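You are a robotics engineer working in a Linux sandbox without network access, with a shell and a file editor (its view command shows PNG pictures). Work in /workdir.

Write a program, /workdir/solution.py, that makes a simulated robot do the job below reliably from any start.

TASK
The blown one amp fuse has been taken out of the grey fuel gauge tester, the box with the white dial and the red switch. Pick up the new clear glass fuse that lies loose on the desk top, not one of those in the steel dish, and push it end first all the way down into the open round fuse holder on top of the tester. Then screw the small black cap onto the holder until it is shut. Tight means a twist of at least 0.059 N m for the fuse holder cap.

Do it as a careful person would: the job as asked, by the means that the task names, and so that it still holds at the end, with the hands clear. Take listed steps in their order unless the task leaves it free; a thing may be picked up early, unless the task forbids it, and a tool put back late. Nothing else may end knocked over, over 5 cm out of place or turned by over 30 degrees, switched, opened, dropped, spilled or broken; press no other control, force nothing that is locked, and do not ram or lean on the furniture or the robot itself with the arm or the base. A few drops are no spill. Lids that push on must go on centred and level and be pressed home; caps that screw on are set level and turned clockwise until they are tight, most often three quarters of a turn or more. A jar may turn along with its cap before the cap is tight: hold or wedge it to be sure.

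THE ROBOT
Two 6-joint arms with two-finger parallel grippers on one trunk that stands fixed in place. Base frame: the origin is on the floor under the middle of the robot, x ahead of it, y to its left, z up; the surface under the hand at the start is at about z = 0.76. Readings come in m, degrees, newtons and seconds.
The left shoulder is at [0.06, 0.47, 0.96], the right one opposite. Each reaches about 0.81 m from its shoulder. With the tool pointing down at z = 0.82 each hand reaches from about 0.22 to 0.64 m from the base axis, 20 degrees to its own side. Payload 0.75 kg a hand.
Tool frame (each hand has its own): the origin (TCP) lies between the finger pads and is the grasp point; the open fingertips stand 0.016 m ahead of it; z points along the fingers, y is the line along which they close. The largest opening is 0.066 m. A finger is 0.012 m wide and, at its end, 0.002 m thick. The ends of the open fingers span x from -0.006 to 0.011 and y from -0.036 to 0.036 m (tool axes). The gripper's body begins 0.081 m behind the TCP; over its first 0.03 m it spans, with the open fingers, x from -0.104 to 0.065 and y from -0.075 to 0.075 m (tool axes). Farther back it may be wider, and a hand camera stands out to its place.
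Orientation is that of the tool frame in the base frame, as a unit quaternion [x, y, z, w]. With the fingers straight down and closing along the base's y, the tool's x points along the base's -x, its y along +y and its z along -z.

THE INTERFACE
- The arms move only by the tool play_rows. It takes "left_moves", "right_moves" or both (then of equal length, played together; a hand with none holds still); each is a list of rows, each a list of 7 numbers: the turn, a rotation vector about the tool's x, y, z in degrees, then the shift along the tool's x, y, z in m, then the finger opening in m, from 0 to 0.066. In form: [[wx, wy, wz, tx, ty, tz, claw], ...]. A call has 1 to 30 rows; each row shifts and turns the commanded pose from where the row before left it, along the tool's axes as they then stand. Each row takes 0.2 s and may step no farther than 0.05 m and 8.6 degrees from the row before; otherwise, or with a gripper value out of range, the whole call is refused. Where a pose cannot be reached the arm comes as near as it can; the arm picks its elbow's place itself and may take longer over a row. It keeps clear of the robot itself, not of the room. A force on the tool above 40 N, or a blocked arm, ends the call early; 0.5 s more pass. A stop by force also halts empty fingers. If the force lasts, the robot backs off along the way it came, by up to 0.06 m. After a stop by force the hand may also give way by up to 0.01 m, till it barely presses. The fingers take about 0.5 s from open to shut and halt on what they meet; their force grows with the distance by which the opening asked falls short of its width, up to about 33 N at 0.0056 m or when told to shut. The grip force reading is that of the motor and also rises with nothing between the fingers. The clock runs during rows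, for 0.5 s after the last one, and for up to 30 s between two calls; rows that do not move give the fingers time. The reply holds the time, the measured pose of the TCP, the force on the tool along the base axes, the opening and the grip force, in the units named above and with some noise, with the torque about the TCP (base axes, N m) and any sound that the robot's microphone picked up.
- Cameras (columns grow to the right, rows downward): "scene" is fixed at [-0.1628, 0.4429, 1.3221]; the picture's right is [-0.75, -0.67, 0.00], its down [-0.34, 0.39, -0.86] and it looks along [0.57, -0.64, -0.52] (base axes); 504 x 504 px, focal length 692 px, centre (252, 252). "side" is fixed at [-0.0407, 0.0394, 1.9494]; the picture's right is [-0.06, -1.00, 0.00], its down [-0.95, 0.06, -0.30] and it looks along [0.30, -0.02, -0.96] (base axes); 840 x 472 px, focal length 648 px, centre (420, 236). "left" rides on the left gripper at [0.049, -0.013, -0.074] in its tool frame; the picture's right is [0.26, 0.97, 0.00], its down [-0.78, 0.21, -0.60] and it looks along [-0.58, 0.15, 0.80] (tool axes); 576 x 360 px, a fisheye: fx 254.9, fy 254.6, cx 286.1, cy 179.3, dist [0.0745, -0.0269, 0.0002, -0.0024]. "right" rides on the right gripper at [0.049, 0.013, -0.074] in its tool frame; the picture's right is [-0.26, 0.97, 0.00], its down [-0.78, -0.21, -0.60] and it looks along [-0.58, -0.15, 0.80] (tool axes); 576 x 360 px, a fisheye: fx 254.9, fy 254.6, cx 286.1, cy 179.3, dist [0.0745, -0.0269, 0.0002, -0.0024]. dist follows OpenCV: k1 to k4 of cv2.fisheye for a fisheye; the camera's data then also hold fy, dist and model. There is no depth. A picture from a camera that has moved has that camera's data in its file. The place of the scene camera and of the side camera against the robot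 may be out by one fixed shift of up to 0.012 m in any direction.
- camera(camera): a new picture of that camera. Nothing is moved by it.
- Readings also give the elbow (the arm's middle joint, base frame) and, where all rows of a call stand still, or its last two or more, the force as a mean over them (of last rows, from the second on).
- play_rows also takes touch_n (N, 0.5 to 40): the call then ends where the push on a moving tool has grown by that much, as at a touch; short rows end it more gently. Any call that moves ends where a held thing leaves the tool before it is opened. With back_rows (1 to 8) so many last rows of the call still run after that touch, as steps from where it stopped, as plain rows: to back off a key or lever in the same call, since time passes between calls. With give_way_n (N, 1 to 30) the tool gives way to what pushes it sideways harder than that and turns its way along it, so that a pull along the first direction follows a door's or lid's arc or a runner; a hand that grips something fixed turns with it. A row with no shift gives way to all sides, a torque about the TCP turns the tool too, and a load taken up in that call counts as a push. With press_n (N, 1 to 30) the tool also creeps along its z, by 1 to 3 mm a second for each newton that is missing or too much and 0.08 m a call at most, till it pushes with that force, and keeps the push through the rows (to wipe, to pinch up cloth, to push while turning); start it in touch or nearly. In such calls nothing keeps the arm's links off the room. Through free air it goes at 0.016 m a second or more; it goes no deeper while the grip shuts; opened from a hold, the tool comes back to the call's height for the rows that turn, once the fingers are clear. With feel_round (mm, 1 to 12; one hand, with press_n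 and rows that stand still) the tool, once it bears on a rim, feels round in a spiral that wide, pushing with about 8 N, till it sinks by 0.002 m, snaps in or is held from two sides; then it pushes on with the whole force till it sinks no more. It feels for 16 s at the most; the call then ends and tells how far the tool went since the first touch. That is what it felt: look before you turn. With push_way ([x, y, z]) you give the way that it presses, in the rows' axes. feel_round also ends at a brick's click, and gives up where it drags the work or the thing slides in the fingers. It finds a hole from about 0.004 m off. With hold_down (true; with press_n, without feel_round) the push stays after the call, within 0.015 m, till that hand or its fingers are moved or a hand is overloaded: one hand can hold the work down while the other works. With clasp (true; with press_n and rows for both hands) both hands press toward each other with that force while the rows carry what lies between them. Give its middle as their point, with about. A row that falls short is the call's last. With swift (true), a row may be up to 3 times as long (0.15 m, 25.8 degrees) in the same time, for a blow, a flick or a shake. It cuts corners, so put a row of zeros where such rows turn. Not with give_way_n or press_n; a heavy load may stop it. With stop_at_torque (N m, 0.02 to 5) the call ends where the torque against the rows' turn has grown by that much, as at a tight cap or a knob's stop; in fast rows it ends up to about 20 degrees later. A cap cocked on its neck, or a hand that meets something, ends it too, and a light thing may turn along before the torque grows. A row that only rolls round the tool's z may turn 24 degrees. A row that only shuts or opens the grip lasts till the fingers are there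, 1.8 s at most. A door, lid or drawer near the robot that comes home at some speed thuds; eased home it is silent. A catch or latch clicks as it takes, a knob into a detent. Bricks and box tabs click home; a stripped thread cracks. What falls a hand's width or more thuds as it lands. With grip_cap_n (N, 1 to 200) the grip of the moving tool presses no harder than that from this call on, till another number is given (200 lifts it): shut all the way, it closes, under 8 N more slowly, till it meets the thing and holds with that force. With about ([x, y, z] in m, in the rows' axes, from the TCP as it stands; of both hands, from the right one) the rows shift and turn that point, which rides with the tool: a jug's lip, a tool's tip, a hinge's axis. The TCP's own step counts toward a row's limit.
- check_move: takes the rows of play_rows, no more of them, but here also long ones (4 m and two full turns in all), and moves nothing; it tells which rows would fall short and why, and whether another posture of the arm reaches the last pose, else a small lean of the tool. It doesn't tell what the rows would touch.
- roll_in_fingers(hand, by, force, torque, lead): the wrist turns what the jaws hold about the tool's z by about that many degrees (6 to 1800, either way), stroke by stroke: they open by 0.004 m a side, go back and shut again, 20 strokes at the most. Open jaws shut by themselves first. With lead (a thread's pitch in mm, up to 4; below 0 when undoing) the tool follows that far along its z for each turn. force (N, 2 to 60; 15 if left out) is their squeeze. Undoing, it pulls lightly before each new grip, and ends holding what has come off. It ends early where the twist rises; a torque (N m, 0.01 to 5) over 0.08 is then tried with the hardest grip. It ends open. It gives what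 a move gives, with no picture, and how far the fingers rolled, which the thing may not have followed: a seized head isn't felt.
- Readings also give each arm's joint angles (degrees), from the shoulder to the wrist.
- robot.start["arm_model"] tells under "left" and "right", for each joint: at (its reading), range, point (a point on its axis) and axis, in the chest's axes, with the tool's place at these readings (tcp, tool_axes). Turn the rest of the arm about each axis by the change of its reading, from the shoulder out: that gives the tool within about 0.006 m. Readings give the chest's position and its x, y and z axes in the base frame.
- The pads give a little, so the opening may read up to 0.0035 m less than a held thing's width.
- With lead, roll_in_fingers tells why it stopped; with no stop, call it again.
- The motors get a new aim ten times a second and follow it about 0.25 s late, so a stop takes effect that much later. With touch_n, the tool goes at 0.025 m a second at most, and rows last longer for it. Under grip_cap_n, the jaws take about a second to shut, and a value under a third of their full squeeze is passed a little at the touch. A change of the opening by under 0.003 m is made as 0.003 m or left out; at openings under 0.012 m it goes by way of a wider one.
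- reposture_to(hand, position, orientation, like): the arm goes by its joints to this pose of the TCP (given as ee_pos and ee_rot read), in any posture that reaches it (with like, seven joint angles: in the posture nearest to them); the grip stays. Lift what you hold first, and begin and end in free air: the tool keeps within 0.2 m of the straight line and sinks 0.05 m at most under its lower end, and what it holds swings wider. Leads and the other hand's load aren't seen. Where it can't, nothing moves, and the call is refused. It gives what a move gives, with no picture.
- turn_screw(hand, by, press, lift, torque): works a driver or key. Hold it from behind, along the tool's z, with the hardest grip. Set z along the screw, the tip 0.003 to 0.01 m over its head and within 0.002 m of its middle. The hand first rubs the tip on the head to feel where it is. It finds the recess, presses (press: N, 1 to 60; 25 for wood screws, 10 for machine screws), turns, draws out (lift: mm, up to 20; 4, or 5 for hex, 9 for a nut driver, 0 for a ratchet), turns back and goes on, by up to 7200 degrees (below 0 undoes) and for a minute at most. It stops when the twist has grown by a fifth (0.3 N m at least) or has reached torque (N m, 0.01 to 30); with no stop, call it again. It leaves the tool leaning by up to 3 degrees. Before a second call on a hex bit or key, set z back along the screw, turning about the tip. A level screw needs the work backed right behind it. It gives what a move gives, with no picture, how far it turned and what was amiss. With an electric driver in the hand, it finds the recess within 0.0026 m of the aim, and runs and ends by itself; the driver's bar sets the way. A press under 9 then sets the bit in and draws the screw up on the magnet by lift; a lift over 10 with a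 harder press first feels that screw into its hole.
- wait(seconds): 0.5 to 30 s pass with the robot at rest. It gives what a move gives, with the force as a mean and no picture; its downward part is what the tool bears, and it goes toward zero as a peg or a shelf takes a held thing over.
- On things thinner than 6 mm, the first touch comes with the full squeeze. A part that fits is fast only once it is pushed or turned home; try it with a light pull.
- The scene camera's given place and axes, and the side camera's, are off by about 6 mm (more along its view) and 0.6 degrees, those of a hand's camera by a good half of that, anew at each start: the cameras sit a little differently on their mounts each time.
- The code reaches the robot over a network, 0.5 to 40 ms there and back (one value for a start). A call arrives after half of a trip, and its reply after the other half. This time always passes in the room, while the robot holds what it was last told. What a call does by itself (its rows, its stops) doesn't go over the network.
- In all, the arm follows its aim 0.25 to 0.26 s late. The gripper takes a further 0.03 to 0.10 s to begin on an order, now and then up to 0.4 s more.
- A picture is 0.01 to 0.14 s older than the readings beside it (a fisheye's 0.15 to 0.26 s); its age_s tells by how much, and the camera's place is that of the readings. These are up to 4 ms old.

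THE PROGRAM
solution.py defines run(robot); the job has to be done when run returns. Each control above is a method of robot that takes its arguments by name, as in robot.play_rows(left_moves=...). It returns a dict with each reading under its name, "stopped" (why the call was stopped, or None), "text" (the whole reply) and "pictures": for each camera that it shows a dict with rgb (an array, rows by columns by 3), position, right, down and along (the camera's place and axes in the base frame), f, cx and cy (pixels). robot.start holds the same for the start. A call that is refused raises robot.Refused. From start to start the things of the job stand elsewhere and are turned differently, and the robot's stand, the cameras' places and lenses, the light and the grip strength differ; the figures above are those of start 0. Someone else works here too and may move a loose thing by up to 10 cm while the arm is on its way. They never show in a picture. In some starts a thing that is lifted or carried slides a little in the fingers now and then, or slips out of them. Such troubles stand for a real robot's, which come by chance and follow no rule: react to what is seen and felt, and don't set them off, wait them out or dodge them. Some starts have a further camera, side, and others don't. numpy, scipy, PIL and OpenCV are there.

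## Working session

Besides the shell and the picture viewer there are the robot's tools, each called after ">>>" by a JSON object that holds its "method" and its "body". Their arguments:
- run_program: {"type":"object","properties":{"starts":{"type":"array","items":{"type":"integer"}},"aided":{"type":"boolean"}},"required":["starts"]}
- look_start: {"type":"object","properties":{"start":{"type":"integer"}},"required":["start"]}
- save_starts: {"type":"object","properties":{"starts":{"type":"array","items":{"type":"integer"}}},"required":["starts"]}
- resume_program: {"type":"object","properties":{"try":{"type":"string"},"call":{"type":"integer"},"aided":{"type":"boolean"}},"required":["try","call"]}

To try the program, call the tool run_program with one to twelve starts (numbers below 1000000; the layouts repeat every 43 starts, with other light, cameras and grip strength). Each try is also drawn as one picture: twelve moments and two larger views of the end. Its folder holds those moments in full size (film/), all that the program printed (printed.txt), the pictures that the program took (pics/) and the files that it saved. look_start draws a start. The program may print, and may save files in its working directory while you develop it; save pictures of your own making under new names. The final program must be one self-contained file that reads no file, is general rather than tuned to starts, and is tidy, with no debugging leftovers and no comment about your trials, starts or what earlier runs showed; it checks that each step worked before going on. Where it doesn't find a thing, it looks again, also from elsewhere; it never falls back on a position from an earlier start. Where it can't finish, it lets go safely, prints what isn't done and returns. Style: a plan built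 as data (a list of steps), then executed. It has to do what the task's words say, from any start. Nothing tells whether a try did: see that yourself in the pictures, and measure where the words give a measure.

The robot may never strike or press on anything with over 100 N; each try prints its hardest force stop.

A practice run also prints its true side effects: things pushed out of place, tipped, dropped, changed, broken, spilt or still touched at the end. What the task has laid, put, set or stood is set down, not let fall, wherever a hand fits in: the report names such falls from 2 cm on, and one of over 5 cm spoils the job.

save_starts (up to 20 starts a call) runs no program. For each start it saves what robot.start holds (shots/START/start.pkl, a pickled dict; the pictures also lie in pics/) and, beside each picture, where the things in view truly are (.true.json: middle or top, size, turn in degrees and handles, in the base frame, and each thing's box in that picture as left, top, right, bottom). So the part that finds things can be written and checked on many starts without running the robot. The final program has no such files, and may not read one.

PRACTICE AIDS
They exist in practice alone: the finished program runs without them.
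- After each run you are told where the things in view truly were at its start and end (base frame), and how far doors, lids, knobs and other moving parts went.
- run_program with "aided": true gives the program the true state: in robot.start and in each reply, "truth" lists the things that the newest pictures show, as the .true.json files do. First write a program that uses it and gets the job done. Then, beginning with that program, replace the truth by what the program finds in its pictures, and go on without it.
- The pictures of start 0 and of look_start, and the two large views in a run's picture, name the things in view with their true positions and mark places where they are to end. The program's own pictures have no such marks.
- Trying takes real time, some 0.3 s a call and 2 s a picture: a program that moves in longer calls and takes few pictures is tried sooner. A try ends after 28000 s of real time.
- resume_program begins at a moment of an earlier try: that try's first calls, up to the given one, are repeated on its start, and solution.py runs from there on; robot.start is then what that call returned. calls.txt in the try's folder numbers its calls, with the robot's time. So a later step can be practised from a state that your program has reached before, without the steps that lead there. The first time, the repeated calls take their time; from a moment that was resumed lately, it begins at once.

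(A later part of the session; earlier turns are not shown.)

```bash
cd /workdir && wc -l parts/*.py && cat parts/10_geometry.py parts/20_views.py
```

```text
  171 parts/10_geometry.py
   99 parts/20_views.py
  117 parts/30_panel.py
  110 parts/40_finders.py
  224 parts/50_arm.py
  196 parts/60_bench.py
  116 parts/70_planner.py
  316 parts/80_job.py
 1349 total
"""Puts the new fuse into the fuel gauge tester and screws the holder's cap on.

Each arm first calibrates itself on the tester's printed panel, because the motor readings are degrees off.
Fuse and cap are then measured with the hand cameras, and are passed from arm to arm by way of the desk
where one arm cannot reach both them and the holder. Lengths are in metres, angles in radians.
"""
from collections import namedtuple
from itertools import product

import cv2
import numpy as np
from scipy.spatial.transform import Rotation

MM = 0.001
DEG = np.pi / 180
UP = np.array([0.0, 0.0, 1.0])
HANDS = ("left", "right")

DESK_Z = 0.76
PANEL_Z = DESK_Z + 0.05
FUSE_LENGTH, FUSE_RADIUS, FUSE_FACE, FUSE_END = 32 * MM, 3.2 * MM, 2.9 * MM, 6 * MM
CAP_HEIGHT, CAP_RADIUS, CAP_FACE = 20 * MM, 8.5 * MM, 7.3 * MM
FUSE_TOP, CAP_SEAT = 16 * MM, 2 * MM  # over the panel: the top of a fuse that is home, and the rim of the loose cap
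SAFE_Z = DESK_Z + 0.11
WIDE_OPEN = 0.066


class Setback(Exception):
    """A step did not work out, but may be tried again."""


class Stopped(Setback):
    """The robot has ended a move early."""


class Undone(Setback):
    """What the step before should have left is not there."""


# ---------------------------------------------------------------- geometry

def turn(vector):
    return cv2.Rodrigues(np.asarray(vector, float))[0]


def turn_between(start, end):
    """Rotation vector, in base axes, that takes one orientation to another."""
    return Rotation.from_matrix(end @ start.T).as_rotvec()


def about_y(angle):
    c, s = np.cos(angle), np.sin(angle)
    return np.array([[c, 0, s], [0, 1, 0], [-s, 0, c]])


def about_z(angle):
    c, s = np.cos(angle), np.sin(angle)
    return np.array([[c, -s, 0], [s, c, 0], [0, 0, 1]])


def heading(yaw):
    return np.array([np.cos(yaw), np.sin(yaw), 0.0])


def bearing(vector):
    return np.arctan2(vector[1], vector[0])


def wrapped(angle):
    return (angle + np.pi) % (2 * np.pi) - np.pi


def flat(vector):
    return np.hypot(vector[..., 0], vector[..., 1])


def at_height(point, z):
    return np.array([point[0], point[1], z])


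def tool_axes(yaw, lean=0.0):
    """Fingers down, the camera looking toward yaw; a positive lean points the fingers that way too."""
    return about_z(yaw) @ about_y(np.pi - lean)


def level_grid(centre, half_x, half_y, step):
    """Points of a level rectangle, as rows (along y) by columns (along x)."""
    nx, ny = round(half_x / step), round(half_y / step)
    x, y = np.meshgrid(np.arange(-nx, nx + 1) * step, np.arange(-ny, ny + 1) * step)
    return np.stack([x, y, np.zeros_like(x)], -1) + centre


def fit(errors, spread, start=None, rounds=8):
    """Robust least squares. Errors come as rows in units of their noise; spread is the parameters' own doubt."""
    x = np.zeros(len(spread)) if start is None else np.array(start, float)
    for _ in range(rounds):
        e = errors(x)
        size = np.linalg.norm(e, axis=-1, keepdims=True)
        weight = (1 + (size / max(2, 2 * np.median(size) if size.size else 0)) ** 2) ** -0.5
        slopes = np.array([((errors(x + 1e-6 * unit) - e) * weight).ravel() * 1e6 for unit in np.eye(len(x))])
        change = np.linalg.solve(slopes @ slopes.T + np.diag(spread ** -2.0), slopes @ (e * weight).ravel() + x / spread ** 2)
        x -= change
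        if np.abs(change).max() < 2e-5:
            break
    return x


# ---------------------------------------------------------------- the arms' kinematics

class Kinematics:
    """Waist, shoulder, elbow and a three-joint wrist, with the angles of the left arm mirrored."""

    UPPER_ARM = np.array([0.05955, 0.0, 0.3])
    FOREARM, HAND = 0.3, 0.1997
    USED = [0, 1, 3, 4, 5, 6]

    def __init__(self, hand, start):
        model = start["arm_model"][hand]
        self.sense = np.array([1, 1, 1, 1, 1, 1] if hand == "right" else [-1, 1, 1, -1, 1, -1])
        self.shoulder = np.array(start["chest position"]).round(3) + model["point"][1]
        self.limits = np.sort(np.array(model["range"])[self.USED] * self.sense[:, None]) * DEG

    def from_reading(self, angles):
        return np.array(angles)[self.USED] * self.sense * DEG

    def to_reading(self, joints):
        return np.insert(joints * self.sense / DEG, 2, 0.0).tolist()

    def links(self, q):
        """Elbow, wrist, and the axes of the forearm and of the tool."""
        upper = about_z(q[0]) @ about_y(q[1])
        fore = upper @ about_y(q[2])
        elbow = self.shoulder + upper @ self.UPPER_ARM
        return elbow, elbow + fore[:, 2] * self.FOREARM, fore, fore @ about_z(q[3]) @ about_y(q[4]) @ about_z(q[5])

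    def pose(self, q):
        _, wrist, _, axes = self.links(q)
        return wrist + axes[:, 2] * self.HAND, axes

    def slopes(self, q):
        """For each joint, how the tool shifts and turns with it."""
        elbow, wrist, fore, axes = self.links(q)
        spindles = np.array([UP, fore[:, 1], fore[:, 1], fore[:, 2], fore @ heading(q[3] + np.pi / 2), axes[:, 2]])
        pivots = np.array([self.shoulder, self.shoulder, elbow, wrist, wrist, wrist])
        return np.c_[np.cross(spindles, wrist + axes[:, 2] * self.HAND - pivots), spindles]

    def levers(self, q):
        """Lever arms of the hand's weight about elbow, forearm and wrist, which the links sag with."""
        elbow, wrist, fore, axes = self.links(q)
        weight = wrist + 0.08 * axes[:, 2] - 0.015 * axes[:, 0]
        pitch = fore @ heading(q[3] + np.pi / 2)
        return np.array([(weight - point) @ [axis[1], -axis[0], 0]
                         for point, axis in ((elbow, fore[:, 1]), (wrist, fore[:, 2]), (wrist, pitch))])

    def joints(self, position, axes, near=None, stretch=False):
        """The posture with the elbow up for a pose of the tool. Beyond reach: None, or the arm stretched toward it."""
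        wrist = position - axes[:, 2] * self.HAND - self.shoulder
        upper, crank = np.linalg.norm(self.UPPER_ARM), np.arctan2(self.UPPER_ARM[0], self.UPPER_ARM[2])
        cosine = (wrist @ wrist - upper ** 2 - self.FOREARM ** 2) / (2 * upper * self.FOREARM)
        if abs(cosine) > 1 and not stretch:
            return None
        cosine = np.clip(cosine, -1, 1)
        bend, waist = np.arccos(cosine), bearing(wrist)
        lift = np.arctan2(flat(wrist), wrist[2]) - np.arctan2(self.FOREARM * np.sin(bend), upper + self.FOREARM * cosine)
        m = (about_z(waist) @ about_y(lift + bend)).T @ axes
        postures = [np.array([waist, lift - crank, bend + crank, np.arctan2(s * m[1, 2], s * m[0, 2]),
                              s * np.arccos(np.clip(m[2, 2], -1, 1)), np.arctan2(s * m[2, 1], -s * m[2, 0])])
                    for s in (1, -1)]
        return postures[0] if near is None else min(postures, key=lambda q: np.abs(q - near).sum())


# ---------------------------------------------------------------- pictures

class View:
    """A picture and where it was taken from."""

    def __init__(self, picture):
        self.rgb = np.asarray(picture["rgb"], np.float32)
        self.focal = np.array([picture["f"], picture.get("fy", picture["f"])])
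        self.centre = np.array([picture["cx"], picture["cy"]])
        self.fisheye = np.array(picture["dist"]) if picture.get("model") == "fisheye" else None
        self.position = np.array(picture["position"], float)
        self.axes = Rotation.from_matrix(np.array([picture[k] for k in ("right", "down", "along")]).T).as_matrix()
        self.clear = np.ones(self.rgb.shape[:2], np.uint8)
        if self.fisheye is not None:
            rows, columns = np.indices(self.clear.shape)
            self.clear[np.hypot(columns - self.centre[0], rows - self.centre[1]) > 1.08 * self.focal[0]] = 0

    def project(self, local):
        """Pixels of points that are given in the camera's own axes."""
        if self.fisheye is None:
            return self.centre + self.focal * local[..., :2] / np.maximum(local[..., 2:], 1e-6)
        radius = flat(local)[..., None] + 1e-12
        angle = np.minimum(np.arctan2(radius, local[..., 2:]), 1.5)
        bent = angle * np.polyval(np.r_[self.fisheye[::-1], 1], angle ** 2)
        return self.centre + self.focal * local[..., :2] * bent / radius

    def pixels(self, points):
        return self.project((points - self.position) @ self.axes)

    def sample(self, points, image=None):
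        """Colours at a grid of points in the room, and which of them the picture shows."""
        where = np.clip(self.pixels(points), -9, 9999).astype(np.float32)
        colours = cv2.remap(self.rgb if image is None else image, where, None, cv2.INTER_LINEAR,
                            borderMode=cv2.BORDER_REPLICATE)
        return colours, cv2.remap(self.clear, where, None, cv2.INTER_NEAREST) > 0

    def outline(self, points):
        """The convex outline of a body in the picture."""
        return cv2.convexHull(np.clip(self.pixels(points), -3000, 3000).astype(np.float32))[:, 0]

    def hide(self, points, margin=4):
        """Marks the part of the picture that a convex body covers."""
        outline = self.outline(points).round().astype(np.int32)
        cv2.fillConvexPoly(self.clear, outline, 0)
        cv2.polylines(self.clear, [outline], True, 0, 2 * margin)

    def border(self, points):
        """Evenly spaced pixels on the outline of a convex body, and the way out at each."""
        ring = self.outline(points)
        ring = np.r_[ring, ring[:1]]
        run = np.r_[0, np.cumsum(flat(np.diff(ring, axis=0)))]
        ring = np.stack([np.interp(np.linspace(0, run[-1], 90, endpoint=False), run, c) for c in ring.T], -1)
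        along = np.roll(ring, -1, 0) - np.roll(ring, 1, 0)
        return ring, along[:, ::-1] * [1, -1] / flat(along)[:, None]

    def tones(self, *pixels):
        return np.log(cv2.remap(self.rgb, np.array(pixels, np.float32), None, cv2.INTER_LINEAR) + 12)

    def contrast(self, points):
        """How strong an edge runs along the outline of a convex body."""
        ring, out = self.border(points)
        outer, inner = self.tones(ring + out, ring - out)
        return np.tanh(np.linalg.norm(outer - inner, axis=-1) / 0.6).mean()

    def evenness(self, points):
        """How well a flat face, which is all of one tone, stands out from what surrounds it."""
        ring, out = self.border(points)
        middle = ring.mean(0)
        outer, *inner = self.tones(ring + out, *[middle + share * (ring - out - middle) for share in (1, 0.7, 0.35)])
        tone, spread = np.mean(inner, (0, 1)), np.linalg.norm(np.std(inner, (0, 1)))
        return np.tanh(np.linalg.norm(outer - tone, axis=-1) / (2 * spread + 0.15)).mean()


def settle(score, reach, step):
    """The highest value of a function of two offsets within a reach, and these offsets."""
    offsets = np.zeros(2)
    for half, stride in ((reach, step), (step, step / 4)):
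        grid = level_grid(0, *np.broadcast_to(half, 2), stride)[..., :2].reshape(-1, 2) + offsets
        scores = [score(cell) for cell in grid]
        offsets = grid[np.argmax(scores)]
    return max(scores), offsets


def blurred(image, sigma):
    return cv2.GaussianBlur(image, (0, 0), sigma)


def summit(scores):
    """Height of a score map's peak and its offset (x, y) from the middle, between the cells."""
    y, x = np.unravel_index(np.argmax(scores), scores.shape)
    if not (0 < y < scores.shape[0] - 1 and 0 < x < scores.shape[1] - 1):
        return -1.0, np.zeros(2)
    m = scores[y - 1:y + 2, x - 1:x + 2].astype(float)
    mixed = (m[2, 2] + m[0, 0] - m[2, 0] - m[0, 2]) / 4
    bend = -np.array([[m[1, 2] + m[1, 0] - 2 * m[1, 1], mixed], [mixed, m[2, 1] + m[0, 1] - 2 * m[1, 1]]])
    shift = np.linalg.lstsq(bend, [(m[1, 2] - m[1, 0]) / 2, (m[2, 1] - m[0, 1]) / 2], rcond=None)[0]
    return m[1, 1], np.array([x, y]) - (np.array(scores.shape[::-1]) - 1) / 2 + np.clip(shift, -1, 1)
```

```bash
cd /workdir && cat parts/50_arm.py parts/60_bench.py
```

```text
# ---------------------------------------------------------------- an arm

def edges(corners):
    """The corners of a convex body and points on the lines between them."""
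    return np.unique([a + share * (b - a) for a, b in product(corners, corners) for share in (0, 0.25, 0.5)], axis=0)


FINGER = np.array([[8.6, 0, 16], [-1.8, 0, 16], [8.6, 2, 16], [-1.8, 2, 16], [19, 33, -40], [-15, 33, -40],
                   [20, 0, -66], [-16, 0, -66], [20, 36, -66], [-16, 36, -66]]) * MM
FINGER_SKIN = edges(FINGER)[edges(FINGER)[:, 2] > -0.045]
# the faces of the fingers' rail, the camera and the bracket opposite it
HAND_SKIN = np.concatenate([level_grid(np.array([x, 0, z]), half_x, half_y, 15).reshape(-1, 3) * MM
                            for x, z, half_x, half_y in ((0, -81, 30, 75), (50, -68, 15, 30), (-74, -81, 30, 30), (-130, -120, 0, 30))])


def fingers(points, opening):
    return [(points + [0, opening / 2, 0]) * [1, side, 1] for side in (1, -1)]


def hand_skin(position, axes, opening):
    return np.concatenate([HAND_SKIN, *fingers(FINGER_SKIN, opening)]) @ axes.T + position


class Arm:
    """Moves one arm. Poses are true ones: the readings corrected by what the calibration has found."""

    # doubt about the joints' zeros, the links' sag, and the camera's turn and shift on its mount
    SPREAD = np.r_[np.array([1.5, 0.8, 1, 2.5, 2, 2.5]) * DEG, 0.03, 0.06, 0.06, [0.3 * DEG] * 3, [3 * MM] * 3]
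    READING_NOISE = np.r_[[0.1 * MM] * 3, [0.06 * DEG] * 3]

    def __init__(self, robot, hand):
        self.robot, self.hand = robot, hand
        self.model = Kinematics(hand, robot.start)
        self.faults = np.zeros(len(self.SPREAD))
        self.note(robot.start)
        self.aim, self.claw, self.load = self.joints, min(self.opening, WIDE_OPEN), 0.0
        view, (position, axes) = View(robot.start["pictures"][hand]), self.model.pose(self.joints)
        self.mount = (view.position - position) @ axes, axes.T @ view.axes

    def note(self, reply):
        self.reply = reply
        self.opening, self.push = reply[self.hand + "_opening"], reply[self.hand + "_contact_force"][2]
        coarse = self.model.from_reading(reply[self.hand + "_joint angles"])
        (position, axes), slopes = self.model.pose(coarse), self.model.slopes(coarse) / self.READING_NOISE
        turned = Rotation.from_quat(reply[self.hand + "_ee_rot"]).as_matrix()
        errors = np.r_[reply[self.hand + "_ee_pos"] - position, turn_between(axes, turned)] / self.READING_NOISE
        self.joints = coarse + np.linalg.solve(slopes @ slopes.T + np.eye(6) / (0.04 * DEG) ** 2, slopes @ errors)

    def bend(self, joints, faults):
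        return faults[:6] + np.r_[0, 0, faults[6:9] * self.model.levers(joints), 0]

    def pose(self, joints=None):
        joints = self.joints if joints is None else joints
        return self.model.pose(joints + self.bend(joints, self.faults))

    def posture(self, position, axes, near=None, stretch=False):
        """Readings at which the tool truly has a pose."""
        joints = self.model.joints(position, axes, near, stretch)
        return None if joints is None else joints - self.bend(joints, self.faults)

    def ease(self, joints):
        """How far a posture stays from the joints' stops, a stretched elbow and a straight wrist."""
        if joints is None:
            return -1.0
        stops = np.minimum(joints - self.model.limits[:, 0], self.model.limits[:, 1] - joints)
        return min(stops.min(), joints[2] - 26 * DEG, abs(joints[4]) - 8 * DEG)

    def camera(self, joints, faults):
        position, axes = self.model.pose(joints + self.bend(joints, faults))
        return position + axes @ (self.mount[0] + faults[12:]), axes @ turn(faults[9:12]) @ self.mount[1]

    def view(self, picture, joints, opening):
        """A picture of the hand's camera, placed at a posture and with the fingers marked."""
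        view = View(picture)
        view.position, view.axes = self.camera(joints, self.faults)
        position, axes = self.pose(joints)
        for finger in fingers(FINGER, opening):
            view.hide(finger @ axes.T + position, 2)
        return view

    def look(self):
        self.note(self.robot.wait(seconds=0.5))
        return self.view(self.robot.camera(camera=self.hand)["pictures"][self.hand], self.joints, self.opening)

    def would_see(self, joints, points):
        return self.view(self.robot.start["pictures"][self.hand], joints, self.claw).sample(points)[1]

    def play(self, rows):
        rows = [[*map(float, row), float(self.claw)] for row in rows]
        for first in range(0, len(rows), 30):
            self.note(self.robot.play_rows(**{self.hand + "_moves": rows[first:first + 30]}))
            if self.reply["stopped"]:
                self.aim = self.joints
                raise Stopped(f"the {self.hand} arm was stopped: {self.reply['stopped']}")

    def follow(self, postures):
        """Plays a row for each posture."""
        poses = [self.model.pose(joints) for joints in [self.aim, *postures]]
        self.aim = postures[-1]
        self.play([np.r_[turn_between(a, b) @ a / DEG, (q - p) @ a] for (p, a), (q, b) in zip(poses, poses[1:])])

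    def sweep(self, route, pace):
        """Follows a route of postures, a function of 0 to 1, in rows of about equal length."""
        shares = np.linspace(0, 1, 61)
        postures = np.array([route(share) for share in shares])
        poses = [self.model.pose(joints) for joints in postures]
        cost = np.cumsum([0] + [max(np.linalg.norm(q - p) / 0.025, np.linalg.norm(turn_between(a, b)) / (7 * DEG),
                                    np.abs(change).max() / (9 * DEG), 1e-6)
                                for (p, a), (q, b), change in zip(poses, poses[1:], np.diff(postures, axis=0))])
        steps = np.interp(np.linspace(0, cost[-1], int(cost[-1] / pace) + 2)[1:], cost, shares)
        self.follow([route(share) for share in steps])

    def headroom(self, joints):
        return hand_skin(*self.pose(joints), self.claw)[:, 2].min()

    def arc(self, start, goal):
        """A route by the joints that keeps the hand, and what hangs from it, over the tester."""
        least = min(self.headroom(start), self.headroom(goal), SAFE_Z + self.load) - 2 * MM
        for rise in np.arange(0, 40, 2) * DEG:
            def route(share):
                return start + (goal - start) * share - [0, rise * 4 * share * (1 - share), 0, 0, 0, 0]
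            if all(self.headroom(route(share)) > least for share in np.linspace(0.05, 0.95, 19)):
                break
        return route

    def travel(self, goal):
        """Goes to a posture. Friction alone can trip the force stop of an outstretched arm; it then goes on slowly."""
        try:
            self.sweep(self.arc(self.aim, goal), 1.0)
        except Stopped:
            if self.joints[2] > 65 * DEG or "force" not in self.reply["stopped"]:
                raise
            self.sweep(self.arc(self.aim, goal), 0.5)

    def glide(self, position, axes, stride=0.006, unwind=False):
        """Moves the aim straight on by as much as the hand is short of a pose.

        With unwind the shoulder, which friction holds far longer than the other joints, first gets its lead.
        """
        start, (now, turned), base = self.joints, self.pose(), self.aim.copy()
        twist = turn_between(turned, axes)
        rows = int(max(np.linalg.norm(position - now) / stride, np.linalg.norm(twist) / (5 * DEG))) + 1
        changes = [self.posture(now + share * (position - now), turn(share * twist) @ turned, start, True) - start
                   for share in np.arange(1, rows + 1) / rows]
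        outreach = flat(self.model.links(start)[1] - self.model.shoulder)
        if unwind and changes[-1][1] > 0:
            base[1] = max(base[1], start[1] + 0.9 * DEG * outreach)
        elif unwind:
            base[1] = min(base[1], start[1] - 3.4 * DEG * outreach)
        self.follow([base] * unwind + [base + change for change in changes])

    def lift(self, height):
        position, axes = self.pose()
        self.glide(position + height * UP, axes, 0.008, unwind=True)

    def aloft(self, position, axes):
        """A position at a safe height over a pose, drawn in toward the shoulder as far as the reach demands."""
        position = position + max(SAFE_Z + self.load - hand_skin(position, axes, self.claw)[:, 2].min(), 0) * UP
        inward = heading(bearing(self.model.shoulder - position))
        for _ in range(40):
            joints = self.posture(position, axes)
            if joints is not None and joints[2] > 36 * DEG:
                break
            position = position + 5 * MM * inward
        return position

    def approach(self, position, axes):
        """Comes to a pose from above."""
        self.travel(self.posture(self.aloft(position, axes), axes, stretch=True))
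        self.glide(position, axes, 0.015)

    def withdraw(self):
        """Draws the hand straight up out of its work, and on to a safe height."""
        if self.headroom(self.joints) < SAFE_Z - 0.01:
            for _ in range(3):
                self.lift(0.01)
            position, axes = self.pose()
            self.glide(self.aloft(position, axes), axes, 0.015)

    def lead(self):
        """How far the aim lies under the hand, which tells how hard the hand presses."""
        return self.pose()[0][2] - self.pose(self.aim)[0][2]

    def shift(self, step):
        """Moves the aim without turning it, which shakes the hand least."""
        position, axes = self.model.pose(self.aim)
        self.follow([self.model.joints(position + step, axes, self.aim, True)])

    def where(self, point):
        position, axes = self.pose()
        return position + axes @ point

    def lower(self, point, goal, axes, gate, patience=2.5 * MM):
        """Lets a point of the tool down a plumb line to a goal, feeling for a touch from the height gate on.

        Returns False if the hand comes to bear on something before.
        """
        self.glide(at_height(goal, max(gate + 0.02, self.where(point)[2] - 0.012)) - axes @ point, axes, unwind=True)
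        leads, last = [], np.inf
        for _ in range(70):
            now = self.where(point)
            above, off = now[2] - gate, goal - now
            if off[2] > -0.5 * MM:
                return True
            if len(leads) > 3 and self.lead() > np.median(leads) + 4 * patience:
                return False
            if above > 2 * MM or len(leads) < 3:
                leads.append(self.lead())
            elif self.lead() > max(leads[-8:]) + patience:
                return False
            share = 0.4 if above > 2 * MM else 0.3 * (now[2] < last - 0.5 * MM)
            self.shift(at_height(share * off, -np.clip(0.13 * above, 1.4 * MM, 5 * MM)))
            last = now[2]
        raise Setback(f"the {self.hand} hand does not come down")

    def grip(self, opening):
        self.claw = opening
        self.play(np.zeros((2, 6)))

    def park(self):
        waist = self.aim[0] / 2
        self.travel(self.model.joints(self.model.shoulder + 0.22 * heading(waist) + 0.12 * UP, tool_axes(waist)))


# ---------------------------------------------------------------- what is where

class Thing:
    """The fuse or the cap. Its axis points to the end that meets the holder; face is the radius of the other end."""

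    def __init__(self, name, length, radius, face, spot, measure):
        self.name, self.length, self.radius, self.face = name, length, radius, face
        self.spot, self.measure = spot, measure
        self.middle = self.axis = None
        self.ruled_out = []


class Bench:
    """Finds and measures the tester, the fuse and the cap."""

    # the tester's body, dial, switch, socket and battery: x and y from the holder and height over the panel, in mm
    BLOCKS = np.array([((-125, -24, -99), (23, 60, 0)), ((-121, -12, -99), (-58, 50, 5)), ((-52, -7, -99), (-30, 7, 9)),
                       ((-22, 29, -99), (8, 51, 20)), ((-111, 59, -99), (-83, 83, 10))]) * MM
    # front and top of the platform that carries the arms, with the margin that the robot itself keeps
    PLATFORM = np.array([0.2, 0.85])
    MAP_STEP = 4 * MM

    def __init__(self, robot):
        self.robot, self.panel = robot, Panel()
        self.arms = [Arm(robot, hand) for hand in HANDS]
        self.fuse = Thing("fuse", FUSE_LENGTH, FUSE_RADIUS, FUSE_FACE, spot_fuses, measure_fuse)
        self.cap = Thing("cap", CAP_HEIGHT, CAP_RADIUS, CAP_FACE, spot_caps, measure_cap)
        self.views = [View(picture) for picture in robot.start["pictures"].values()]
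        self.middle = np.mean([arm.model.shoulder for arm in self.arms], 0) + [0.33, 0, 0]
        self.desk = level_grid(at_height(self.middle, DESK_Z), 0.45, 0.45, self.MAP_STEP)
        self.room = np.zeros(self.desk.shape[:2])
        self.holder = self.yaw = self.working = None
        self.calibrated = []

    def panel_middle(self):
        return self.holder + about_z(self.yaw) @ Panel.MIDDLE

    def distance(self, points):
        """From the tester and the robot's own platform to the nearest of some points."""
        local = ((points - self.holder) @ about_z(self.yaw))[:, None]
        gaps = np.maximum(np.maximum(self.BLOCKS[:, 0] - local, local - self.BLOCKS[:, 1]), 0)
        return min(np.linalg.norm(gaps, axis=-1).min(), flat(np.maximum(points[:, ::2] - self.PLATFORM, 0)).min())

    def room_at(self, point):
        """How far the desk is known to be bare round a point."""
        column, row = np.clip((point - self.desk[0, 0])[:2] / self.MAP_STEP, 0, len(self.room) - 1).round().astype(int)
        return self.room[row, column]

    def map_desk(self, views):
        self.room = np.max([self.room] + [bare_wood(view, self.desk, self.MAP_STEP) for view in views], 0)

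    def overview(self):
        """Pictures of the fixed cameras, with the arms out of their way."""
        for arm in self.arms:
            arm.park()
        views = [View(self.robot.camera(camera=name)["pictures"][name]) for name in self.robot.start["pictures"] if name not in HANDS]
        self.map_desk(views)
        return views

    def find_tester(self, views):
        score, holder, yaw = max((self.panel.search(view, self.middle, 0.45, np.arange(0, 360, 8) * DEG, 3 * MM)
                                  for view in views), key=lambda found: found[0])
        if score < 0.2:
            raise Setback("the tester is not to be seen")
        self.holder, self.yaw = holder, yaw

    def guess(self, thing, views):
        """Takes the place on which the pictures agree best for that of a thing."""
        clues = [clue for view in views for clue in thing.spot(view, self.middle, 0.38, 1.6 * MM)
                 if self.distance(clue[1][None]) > 0 and all(flat(clue[1] - place) > 0.025 for place in thing.ruled_out)]
        if not clues:
            raise Setback(f"the {thing.name} is not to be seen")
        _, thing.middle, thing.axis = max(clues, key=lambda clue: 0.01 * clue[0] + sum(
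            score ** 2 for score, middle, _ in clues if flat(middle - clue[1]) < 0.03))

    def vantage_points(self, arm, target):
        """Postures at a safe height from which a hand's camera sees a point over the fingertips."""
        eye, postures = arm.mount[0], []
        sight = np.array([22, 0, 16]) * MM - eye
        for yaw, lean in product(np.arange(0, 360, 15) * DEG, np.array([0, 22, -22, 45, -45]) * DEG):
            axes = tool_axes(yaw, lean)
            ray = axes @ sight / -(axes @ sight)[2]
            height = max(SAFE_Z + arm.load - hand_skin(-axes @ eye, axes, WIDE_OPEN)[:, 2].min() - target[2],
                         0.15 / np.linalg.norm(ray))
            joints = arm.posture(target - height * ray - axes @ eye, axes)
            if arm.ease(joints) > 5 * DEG and joints[2] > 42 * DEG and abs(joints[3]) < 70 * DEG and flat(ray) < 1.3:
                postures.append(joints)
        return postures

    def views_of(self, arm, target, most=3):
        """Pictures of a point from different sides, the steepest first, each taken only when it is asked for."""
        options = sorted(self.vantage_points(arm, target), key=lambda q: flat(arm.camera(q, arm.faults)[0] - target)
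                         + 0.02 * abs(q[3]) + 0.01 * np.abs(q - arm.aim).max())
        for _ in range(most):
            if options:
                arm.travel(options[0])
                view = arm.look()
                options = [q for q in options if flat(arm.camera(q, arm.faults)[0] - view.position) > 0.05]
                yield view

    def see_panel(self, view, least, reach, swing):
        """The marks of the panel that a picture shows, and their pixels."""
        yaws = self.yaw + np.arange(-swing, swing + 1, 3) * DEG
        guesses = [(self.holder, self.yaw), self.panel.search(view, self.panel_middle(), reach, yaws, 1.5 * MM)[1:]]
        points, pixels = max((self.panel.follow(view, holder, yaw, 0.01)[2:] for holder, yaw in guesses if yaw is not None),
                             key=lambda found: len(found[0]))
        return (points, pixels) if len(points) >= least else None

    def track(self, view, least=3, reach=0.02, swing=12):
        """Corrects the tester's place by a picture of a calibrated hand, and tells whether that showed it."""
        found = self.see_panel(view, least, reach, swing)
        if found:
            x = fit(lambda x: (view.pixels(found[0] @ about_z(self.yaw + x[3]).T + self.holder + x[:3]) - found[1]) / 0.3,
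                    np.array([0.1, 0.1, 0.5 * MM, 0.5]))
            self.holder, self.yaw = self.holder + x[:3], self.yaw + x[3]
        return bool(found)

    def sight_tester(self, arm):
        """Measures the tester from above, wherever it may have been moved."""
        if not any(self.track(view, 5, 0.12, 45) for view in self.views_of(arm, self.panel_middle())):
            self.find_tester(self.overview())
            if not any(self.track(view, 5, 0.05) for view in self.views_of(arm, self.panel_middle())):
                raise Setback("the tester is not where it was")

    def use(self, arm):
        """Gives an arm the bench to itself, calibrated and with its own measure of where the tester is."""
        if arm is not self.working:
            if self.working:
                self.working.park()
            self.working = arm
            if arm in self.calibrated:
                self.sight_tester(arm)
        if arm not in self.calibrated:
            self.calibrate(arm)

    def calibrate(self, arm):
        """Fits the arm's faults and the tester's place to pictures of the panel from many postures."""
        options, route = self.vantage_points(arm, self.panel_middle()), [arm.aim]
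        weights = np.array([3, 3, 3, 1.5, 1.5, 1])
        for _ in range(12 * bool(options)):
            route.append(max(options, key=lambda q: min(np.linalg.norm(weights * (q - other)) for other in route)))
        route, shots, misfits = route[1:], [], []
        while route and len(shots) + len(route) >= 7:
            arm.travel(route.pop(int(np.argmin([np.abs(q - arm.aim).max() for q in route]))))
            view = arm.look()
            found = self.see_panel(view, 5, 0.04 if shots else 0.07, 15)
            if found:
                shots.append((view, arm.joints, *found))
                misfits = self.adjust(arm, shots)
        while len(shots) >= 7 and max(misfits) > 1:
            shots.pop(np.argmax(misfits))
            misfits = self.adjust(arm, shots)
        print(f"calibrated {arm.hand}", len(shots), np.round(max(misfits, default=0), 2))
        if len(shots) < 7:
            arm.faults = 0 * arm.faults
            self.find_tester(self.overview())
            raise Setback(f"the {arm.hand} arm could not be calibrated")
        self.map_desk([shot[0] for shot in shots])
        self.calibrated.append(arm)

    def adjust(self, arm, shots):
        """Fits faults and tester to the pictures so far; returns each picture's misfit in pixels."""
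        def errors(x):
            for view, joints, points, pixels in shots:
                view.position, view.axes = arm.camera(joints, x[4:])
                yield view.pixels(points @ about_z(self.yaw + x[3]).T + holder + x[:3]) - pixels

        holder = at_height(self.holder, PANEL_Z)
        x = fit(lambda x: np.concatenate(list(errors(x))) / 0.5, np.r_[0.02, 0.02, MM, 0.1, arm.SPREAD], np.r_[np.zeros(4), arm.faults])
        misfits = [flat(error).mean() for error in errors(x)]
        self.holder, self.yaw, arm.faults = holder + x[:3], self.yaw + x[3], x[4:]
        return misfits

    def confirm(self, arm, thing):
        """Measures a thing from close above. It is there if two pictures agree, which they do not on a gleam."""
        sightings = []
        for view in self.views_of(arm, thing.middle, 4):
            found = thing.measure(view, thing.middle, 0.045)
            if found:
                for middle, axis in sightings:
                    if flat(middle - found[0]) < 4 * MM and abs(axis @ found[1]) > 0.97:
                        print("seen", ((middle - found[0]) / MM).round(1))
                        thing.middle, thing.axis = middle, axis
                        return True
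                sightings.append(found)
        return False

    def search(self, thing):
        """Looks afresh for a thing that is not where it was thought to be, farther round each time."""
        thing.ruled_out.append(thing.middle)
        tries = len(thing.ruled_out)
        places = [thing.middle + 0.07 * tries * heading(angle + tries) for angle in np.arange(0, 360, 120) * DEG]
        views = [view for place in places for view in self.views_of(self.working, place, 1)]
        self.guess(thing, views + self.overview())
```

```bash
cd /workdir && cat parts/80_job.py
```

```text
# ---------------------------------------------------------------- the job

class Hold:
    """A thing in a hand: its middle and axis in the tool frame, and its width between the fingers."""

    def __init__(self, arm, thing, middle, axis, width):
        self.arm, self.thing, self.middle, self.axis, self.width = arm, thing, middle, axis, width
        self.entered = False

    def foot(self):
        return self.middle + self.axis * self.thing.length / 2

    def lean(self):
        """Of the tool, for the thing to hang plumb."""
        return np.arctan2(self.axis[0], self.axis[2])

    def firm(self):
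        return abs(self.arm.opening + 1.3 * MM - self.width) < 2 * MM

    def remeasure(self, view):
        """Follows the thing's sliding in the fingers: the fuse by its end face, the cap also by its outline."""
        thing, (position, axes) = self.thing, self.arm.pose()
        sideways, axis = np.array([np.cross([0, 1, 0], self.axis), [0, 1, 0]]), axes @ self.axis

        def score(offset):
            middle = position + axes @ (self.middle + offset @ sideways)
            face = cylinder(middle - axis * thing.length / 2, axis, thing.face, 0)
            body = cylinder(middle + 0.6 * MM * axis, axis, thing.radius, thing.length - 1.2 * MM)
            return (view.contrast(face) + (view.evenness(face) if thing.name == "fuse" else view.contrast(body))) / 2

        contrast, offset = settle(score, (7 * MM, 1.5 * MM), 0.5 * MM)
        print("in hand", round(contrast, 2), (offset / MM).round(1))
        if contrast < 0.4 or not self.firm():
            raise Setback(f"the {thing.name} has slipped")
        self.middle = self.middle + offset @ sideways


class Job:
    def __init__(self, robot):
        self.bench = Bench(robot)
        self.planner = Planner(self.bench)
        self.hold = None
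        self.twists = []

    def survey(self):
        bench = self.bench
        views = bench.overview()
        bench.find_tester(views)
        for thing in (bench.fuse, bench.cap):
            bench.guess(thing, views + bench.views)

    def fetch(self, thing):
        """Ends with a thing in a hand that can bring it to the holder."""
        bench = self.bench
        thing.ruled_out.clear()
        for _ in range(8):
            arm = self.planner.route(thing)[0].arm
            bench.use(arm)
            if not bench.confirm(arm, thing):
                bench.search(thing)
                continue
            grasp, layby = self.planner.route(thing)
            print("route", thing.name, thing.middle, round(grasp.merit, 2), grasp.arm.hand, round(grasp.yaw / DEG), round(grasp.lean / DEG), layby)
            if grasp.arm is arm and grasp.merit > 0:
                self.pick(thing, grasp)
                if layby is None:
                    return
                self.put_down(layby[0], tool_axes(layby[1], grasp.lean))
        raise Setback(f"the {thing.name} cannot be reached")

    def pick(self, thing, grasp):
        arm, axes, point = grasp.arm, tool_axes(grasp.yaw, grasp.lean), grip_point(thing, grasp.lean)
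        axis = -thing.axis if thing.axis @ heading(grasp.yaw) < 0 else thing.axis
        arm.claw = grasp.width + 2 * GAP
        arm.approach(thing.middle + 0.04 * UP - axes @ point, axes)
        to_the_desk = thing is self.bench.fuse
        arm.lower(point, thing.middle - to_the_desk * 6 * MM * UP, axes, thing.middle[2] + MM)
        arm.grip(0.0)
        position, axes = arm.pose()
        middle = at_height(thing.middle, arm.where(point)[2]) if to_the_desk else thing.middle
        along = axis @ axes * ([0, 1, 0] if grasp.width == thing.length else [1, 0, 1])
        hold = Hold(arm, thing, (middle - position) @ axes * [1, 0, 1], along / np.linalg.norm(along), grasp.width)
        print("picked", (hold.middle / MM).round(1), arm.opening)
        self.hold, self.origin, arm.load = hold, (thing.middle, axes), 0.012
        if not hold.firm():
            raise Setback(f"the fingers missed the {thing.name}")
        arm.look()
        arm.withdraw()

    def let_go(self):
        hold, self.hold = self.hold, None
        if hold:
            hold.arm.load = 0.0
            hold.arm.grip(hold.width + 2 * GAP)
        self.bench.working.withdraw()

    def put_down(self, middle, axes):
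        hold = self.hold
        hold.arm.approach(middle + 0.04 * UP - axes @ hold.middle, axes)
        hold.arm.look()
        hold.arm.lower(hold.middle, middle - 8 * MM * UP, axes, middle[2] + 2 * MM)
        hold.thing.middle = at_height(hold.arm.where(hold.middle), middle[2])
        hold.thing.axis = -UP if standing(axes @ hold.axis) else heading(bearing(axes @ hold.axis))
        self.let_go()

    def fuse_lean(self):
        """How far the top of the fuse, which stands loosely in the holder, is off the holder's axis."""
        bench = self.bench
        for view in bench.views_of(bench.working, bench.holder):
            if bench.track(view, 3, 0.05, 20):
                def score(offset):
                    face = cylinder(bench.holder + np.r_[offset, FUSE_TOP], UP, FUSE_FACE, 0)
                    return (view.contrast(face) + view.evenness(face)) / 2

                contrast, offset = settle(score, 4.5 * MM, 0.5 * MM)
                print("fuse top", round(contrast, 2), (offset / MM).round(1))
                if contrast > 0.6:
                    return np.r_[offset, FUSE_TOP]
        return FUSE_TOP * UP

    def lookout(self, arm, position, axes):
        """A position near a given one from which the hand's camera sees enough of the panel's marks."""
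        bench, corners = self.bench, np.array(list(product((1, -1), (1, -1), (0,))))
        marks = (Panel.MARKS[:, None, :3] + corners * Panel.MARKS[:, None, [3, 4, 4]]) @ about_z(bench.yaw).T + bench.holder

        def worth(step):
            joints = arm.posture(position + step, axes)
            if arm.ease(joints) < 10 * DEG:
                return -flat(step)
            return min(arm.would_see(joints, marks).all(1).sum(), 5) - flat(step) / 0.03

        return position + max((share * heading(bearing(axes[:, 1]) - np.pi / 2) for share in np.arange(-3, 6) * 0.012), key=worth)

    def hover(self, arm, point, axes, height):
        """Brings a point of the tool to a height near the holder, measures the tester from there, returns the picture."""
        bench = self.bench
        for last in (False, True):
            position = self.lookout(arm, bench.holder + height * UP - axes @ point, axes)
            if flat(position - arm.pose()[0]) < 0.07 and np.linalg.norm(turn_between(axes, arm.pose()[1])) < 5 * DEG:
                arm.glide(at_height(arm.pose()[0], position[2]), axes, 0.015)
                arm.glide(position, axes, 0.015)
            else:
                arm.approach(position, axes)
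            view = arm.look()
            if bench.track(view) or last:
                return view
            print("not tracked")
            arm.withdraw()
            bench.sight_tester(arm)

    def mate(self, mouth):
        """Lets the held thing down until its foot has entered; mouth tells where, from the holder, that begins.

        After each touch on a rim the hand lifts, measures again and tries the likeliest place that is left.
        """
        bench, hold, arm = self.bench, self.hold, self.hold.arm
        yaw = self.planner.fitting(arm, hold.thing, hold.middle, hold.lean()).yaw
        axes = tool_axes(yaw, hold.lean())
        offsets = level_grid(0, 4 * MM, 4 * MM, 0.25 * MM)
        chances = (1 + ((offsets @ about_z(yaw) / [1.2 * MM, 0.7 * MM, 1]) ** 2).sum(-1) / 4) ** -3
        for attempt in range(8):
            opening = mouth()
            hold.remeasure(self.hover(arm, hold.foot(), axes, opening[2] + 0.04))
            target = bench.holder + opening
            offset = offsets[np.unravel_index(np.argmax(blurred(chances, 2.5)), chances.shape)]
            arm.glide(target + offset + 0.035 * UP - axes @ hold.foot(), axes, 0.015)
            arm.lower(hold.foot(), target + offset - 7 * MM * UP, axes, target[2] + MM)
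            miss = arm.where(hold.foot()) - target
            print("landed", (offset / MM).round(1), (miss / MM).round(1))
            hold.entered = miss[2] < -4 * MM
            if hold.entered:
                return
            chances *= 1 - 0.9 * np.exp(-(flat(offsets - miss) / (1.1 * MM)) ** 4)
            for _ in range(3):
                arm.lift(0.008)
        raise Setback(f"the {hold.thing.name} does not go in")

    def insert_fuse(self):
        self.fetch(self.bench.fuse)
        self.mate(lambda: np.zeros(3))

    def come_down(self, choice, point, height, gate):
        """Brings a point of the tool down onto the holder's axis, after a look at where that is."""
        bench, arm, axes = self.bench, choice.arm, tool_axes(choice.yaw, choice.lean)
        self.hover(arm, point, axes, gate + 0.04)
        arm.glide(bench.holder + (gate + 0.035) * UP - axes @ point, axes, 0.015)
        return arm.lower(point, bench.holder + height * UP, axes, bench.holder[2] + gate)

    def press(self, arm, point, home, force, most):
        """Pushes a point down the holder's axis until it stands at its home height, and returns its height."""
        heights = []
        while len(heights) < 30:
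            now = arm.where(point) - self.bench.holder
            heights.append(now[2])
            at_home = len(heights) > 2 and heights[-3] - now[2] < 0.5 * MM and now[2] < home + 2 * MM
            if arm.push > (force if at_home else most) or now[2] < home - 4 * MM:
                break
            try:
                arm.shift(at_height(-0.25 * now * (arm.push < 12), -2 * MM))
            except Stopped:
                break
        print("press", (np.array(heights) / MM).round(1)[[0, -1]], len(heights), arm.push)
        return heights[-1]

    def push_fuse(self):
        self.let_go()
        choice = self.planner.upright()
        arm = choice.arm
        self.bench.use(arm)
        tips = np.array([3.4 + 12 * choice.lean, 0, 16]) * MM
        arm.claw = 0.0
        arm.load = 0.0
        self.come_down(choice, tips, FUSE_TOP - 5 * MM, FUSE_LENGTH - 3 * MM)
        height = self.press(arm, tips, FUSE_TOP, 18, 36)
        arm.withdraw()
        if height < FUSE_TOP - 4 * MM:
            raise Undone("there is no fuse in the holder")
        if height > FUSE_TOP + 2 * MM:
            raise Setback("the fuse is not all the way down")

    def seat_cap(self):
        self.fetch(self.bench.cap)
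        self.mate(self.fuse_lean)

    def lower_cap(self):
        if self.hold:
            self.press(self.hold.arm, self.hold.foot(), CAP_SEAT, 11, 20)
        self.let_go()

    def stroke(self, choice):
        """The yaws, clockwise, through which an arm can turn the cap without letting go."""
        arm, middle = choice.arm, self.bench.holder + CAP_MIDDLE * UP

        def onward(step):
            yaws = []
            while len(yaws) < 66:
                axes = tool_axes(choice.yaw + step * (len(yaws) + 1), choice.lean)
                joints = arm.posture(middle - axes @ PADS, axes)
                if arm.ease(joints) < 12 * DEG:
                    break
                yaws.append(choice.yaw + step * (len(yaws) + 1))
            return yaws

        return onward(5 * DEG)[::-1] + [choice.yaw] + onward(-5 * DEG)

    def tighten_cap(self):
        bench, cap, choice = self.bench, self.bench.cap, self.planner.upright()
        arm, turned = choice.arm, 0
        bench.use(arm)
        while turned < 3 * np.pi:
            yaws = self.stroke(choice)
            arm.claw = choice.width + 2 * GAP
            self.come_down(choice._replace(yaw=yaws[0]), PADS, CAP_MIDDLE, CAP_MIDDLE)
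            arm.grip(0.0)
            self.hold = Hold(arm, cap, PADS, None, choice.width)
            self.hold.entered = True
            if not self.hold.firm():
                raise Undone("there is no cap on the holder")
            arm.shift(-5 * MM * UP)
            tight = False
            for _ in yaws[1:]:
                position, axes = arm.model.pose(arm.aim)
                spin = turn(-5 * DEG * UP @ arm.pose()[1] @ axes.T)
                arm.follow([arm.model.joints(position + axes @ PADS - spin @ axes @ PADS, spin @ axes, arm.aim, True)])
                turned += 5 * DEG
                self.twists.append(np.array(arm.reply[arm.hand + "_wrist_torque"]) @ -arm.model.pose(arm.joints)[1][:, 2])
                tight = len(self.twists) > 10 and np.mean(self.twists[-4:]) > np.median(self.twists) + 0.115
                if tight:
                    break
            print("twists", len(self.twists), np.median(self.twists).round(2), np.round(self.twists[-7:], 2), ((arm.where(PADS) - bench.holder) / MM).round(1))
            self.let_go()
            if tight:
                return
        raise Setback("the cap does not get tight")

    def retire(self):
        self.bench.sight_tester(self.bench.working)
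        self.bench.working.park()

    def recover(self):
        """Gets the working hand empty and clear. What has entered the holder stays there."""
        if self.hold and self.hold.firm() and not self.hold.entered:
            self.hold.arm.withdraw()
            self.put_down(*self.origin)
        elif self.bench.working:
            self.let_go()


# what is to be done, by which method, and the step to go back to where it finds the earlier work undone
PLAN = [
    ("find the tester, the fuse and the cap", Job.survey, 0),
    ("put the fuse into the holder", Job.insert_fuse, 1),
    ("push the fuse all the way down", Job.push_fuse, 1),
    ("put the cap over the fuse", Job.seat_cap, 3),
    ("set the cap on the holder", Job.lower_cap, 3),
    ("screw the cap tight", Job.tighten_cap, 3),
    ("draw the hands back", Job.retire, 3),
]


def run(robot):
    job, index, setbacks = Job(robot), 0, 0
    while index < len(PLAN) and setbacks < 8:
        name, step, back = PLAN[index]
        try:
            step(job)
            index += 1
        except (Setback, robot.Refused) as trouble:
            print(f"trouble, trying to {name}: {trouble}")
            index, setbacks = back if isinstance(trouble, Undone) else index, setbacks + 1
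            try:
                job.recover()
            except (Setback, robot.Refused) as trouble:
                print(f"trouble, getting clear: {trouble}")
    for name, *_ in PLAN[index:]:
        print(f"not done: {name}")
```

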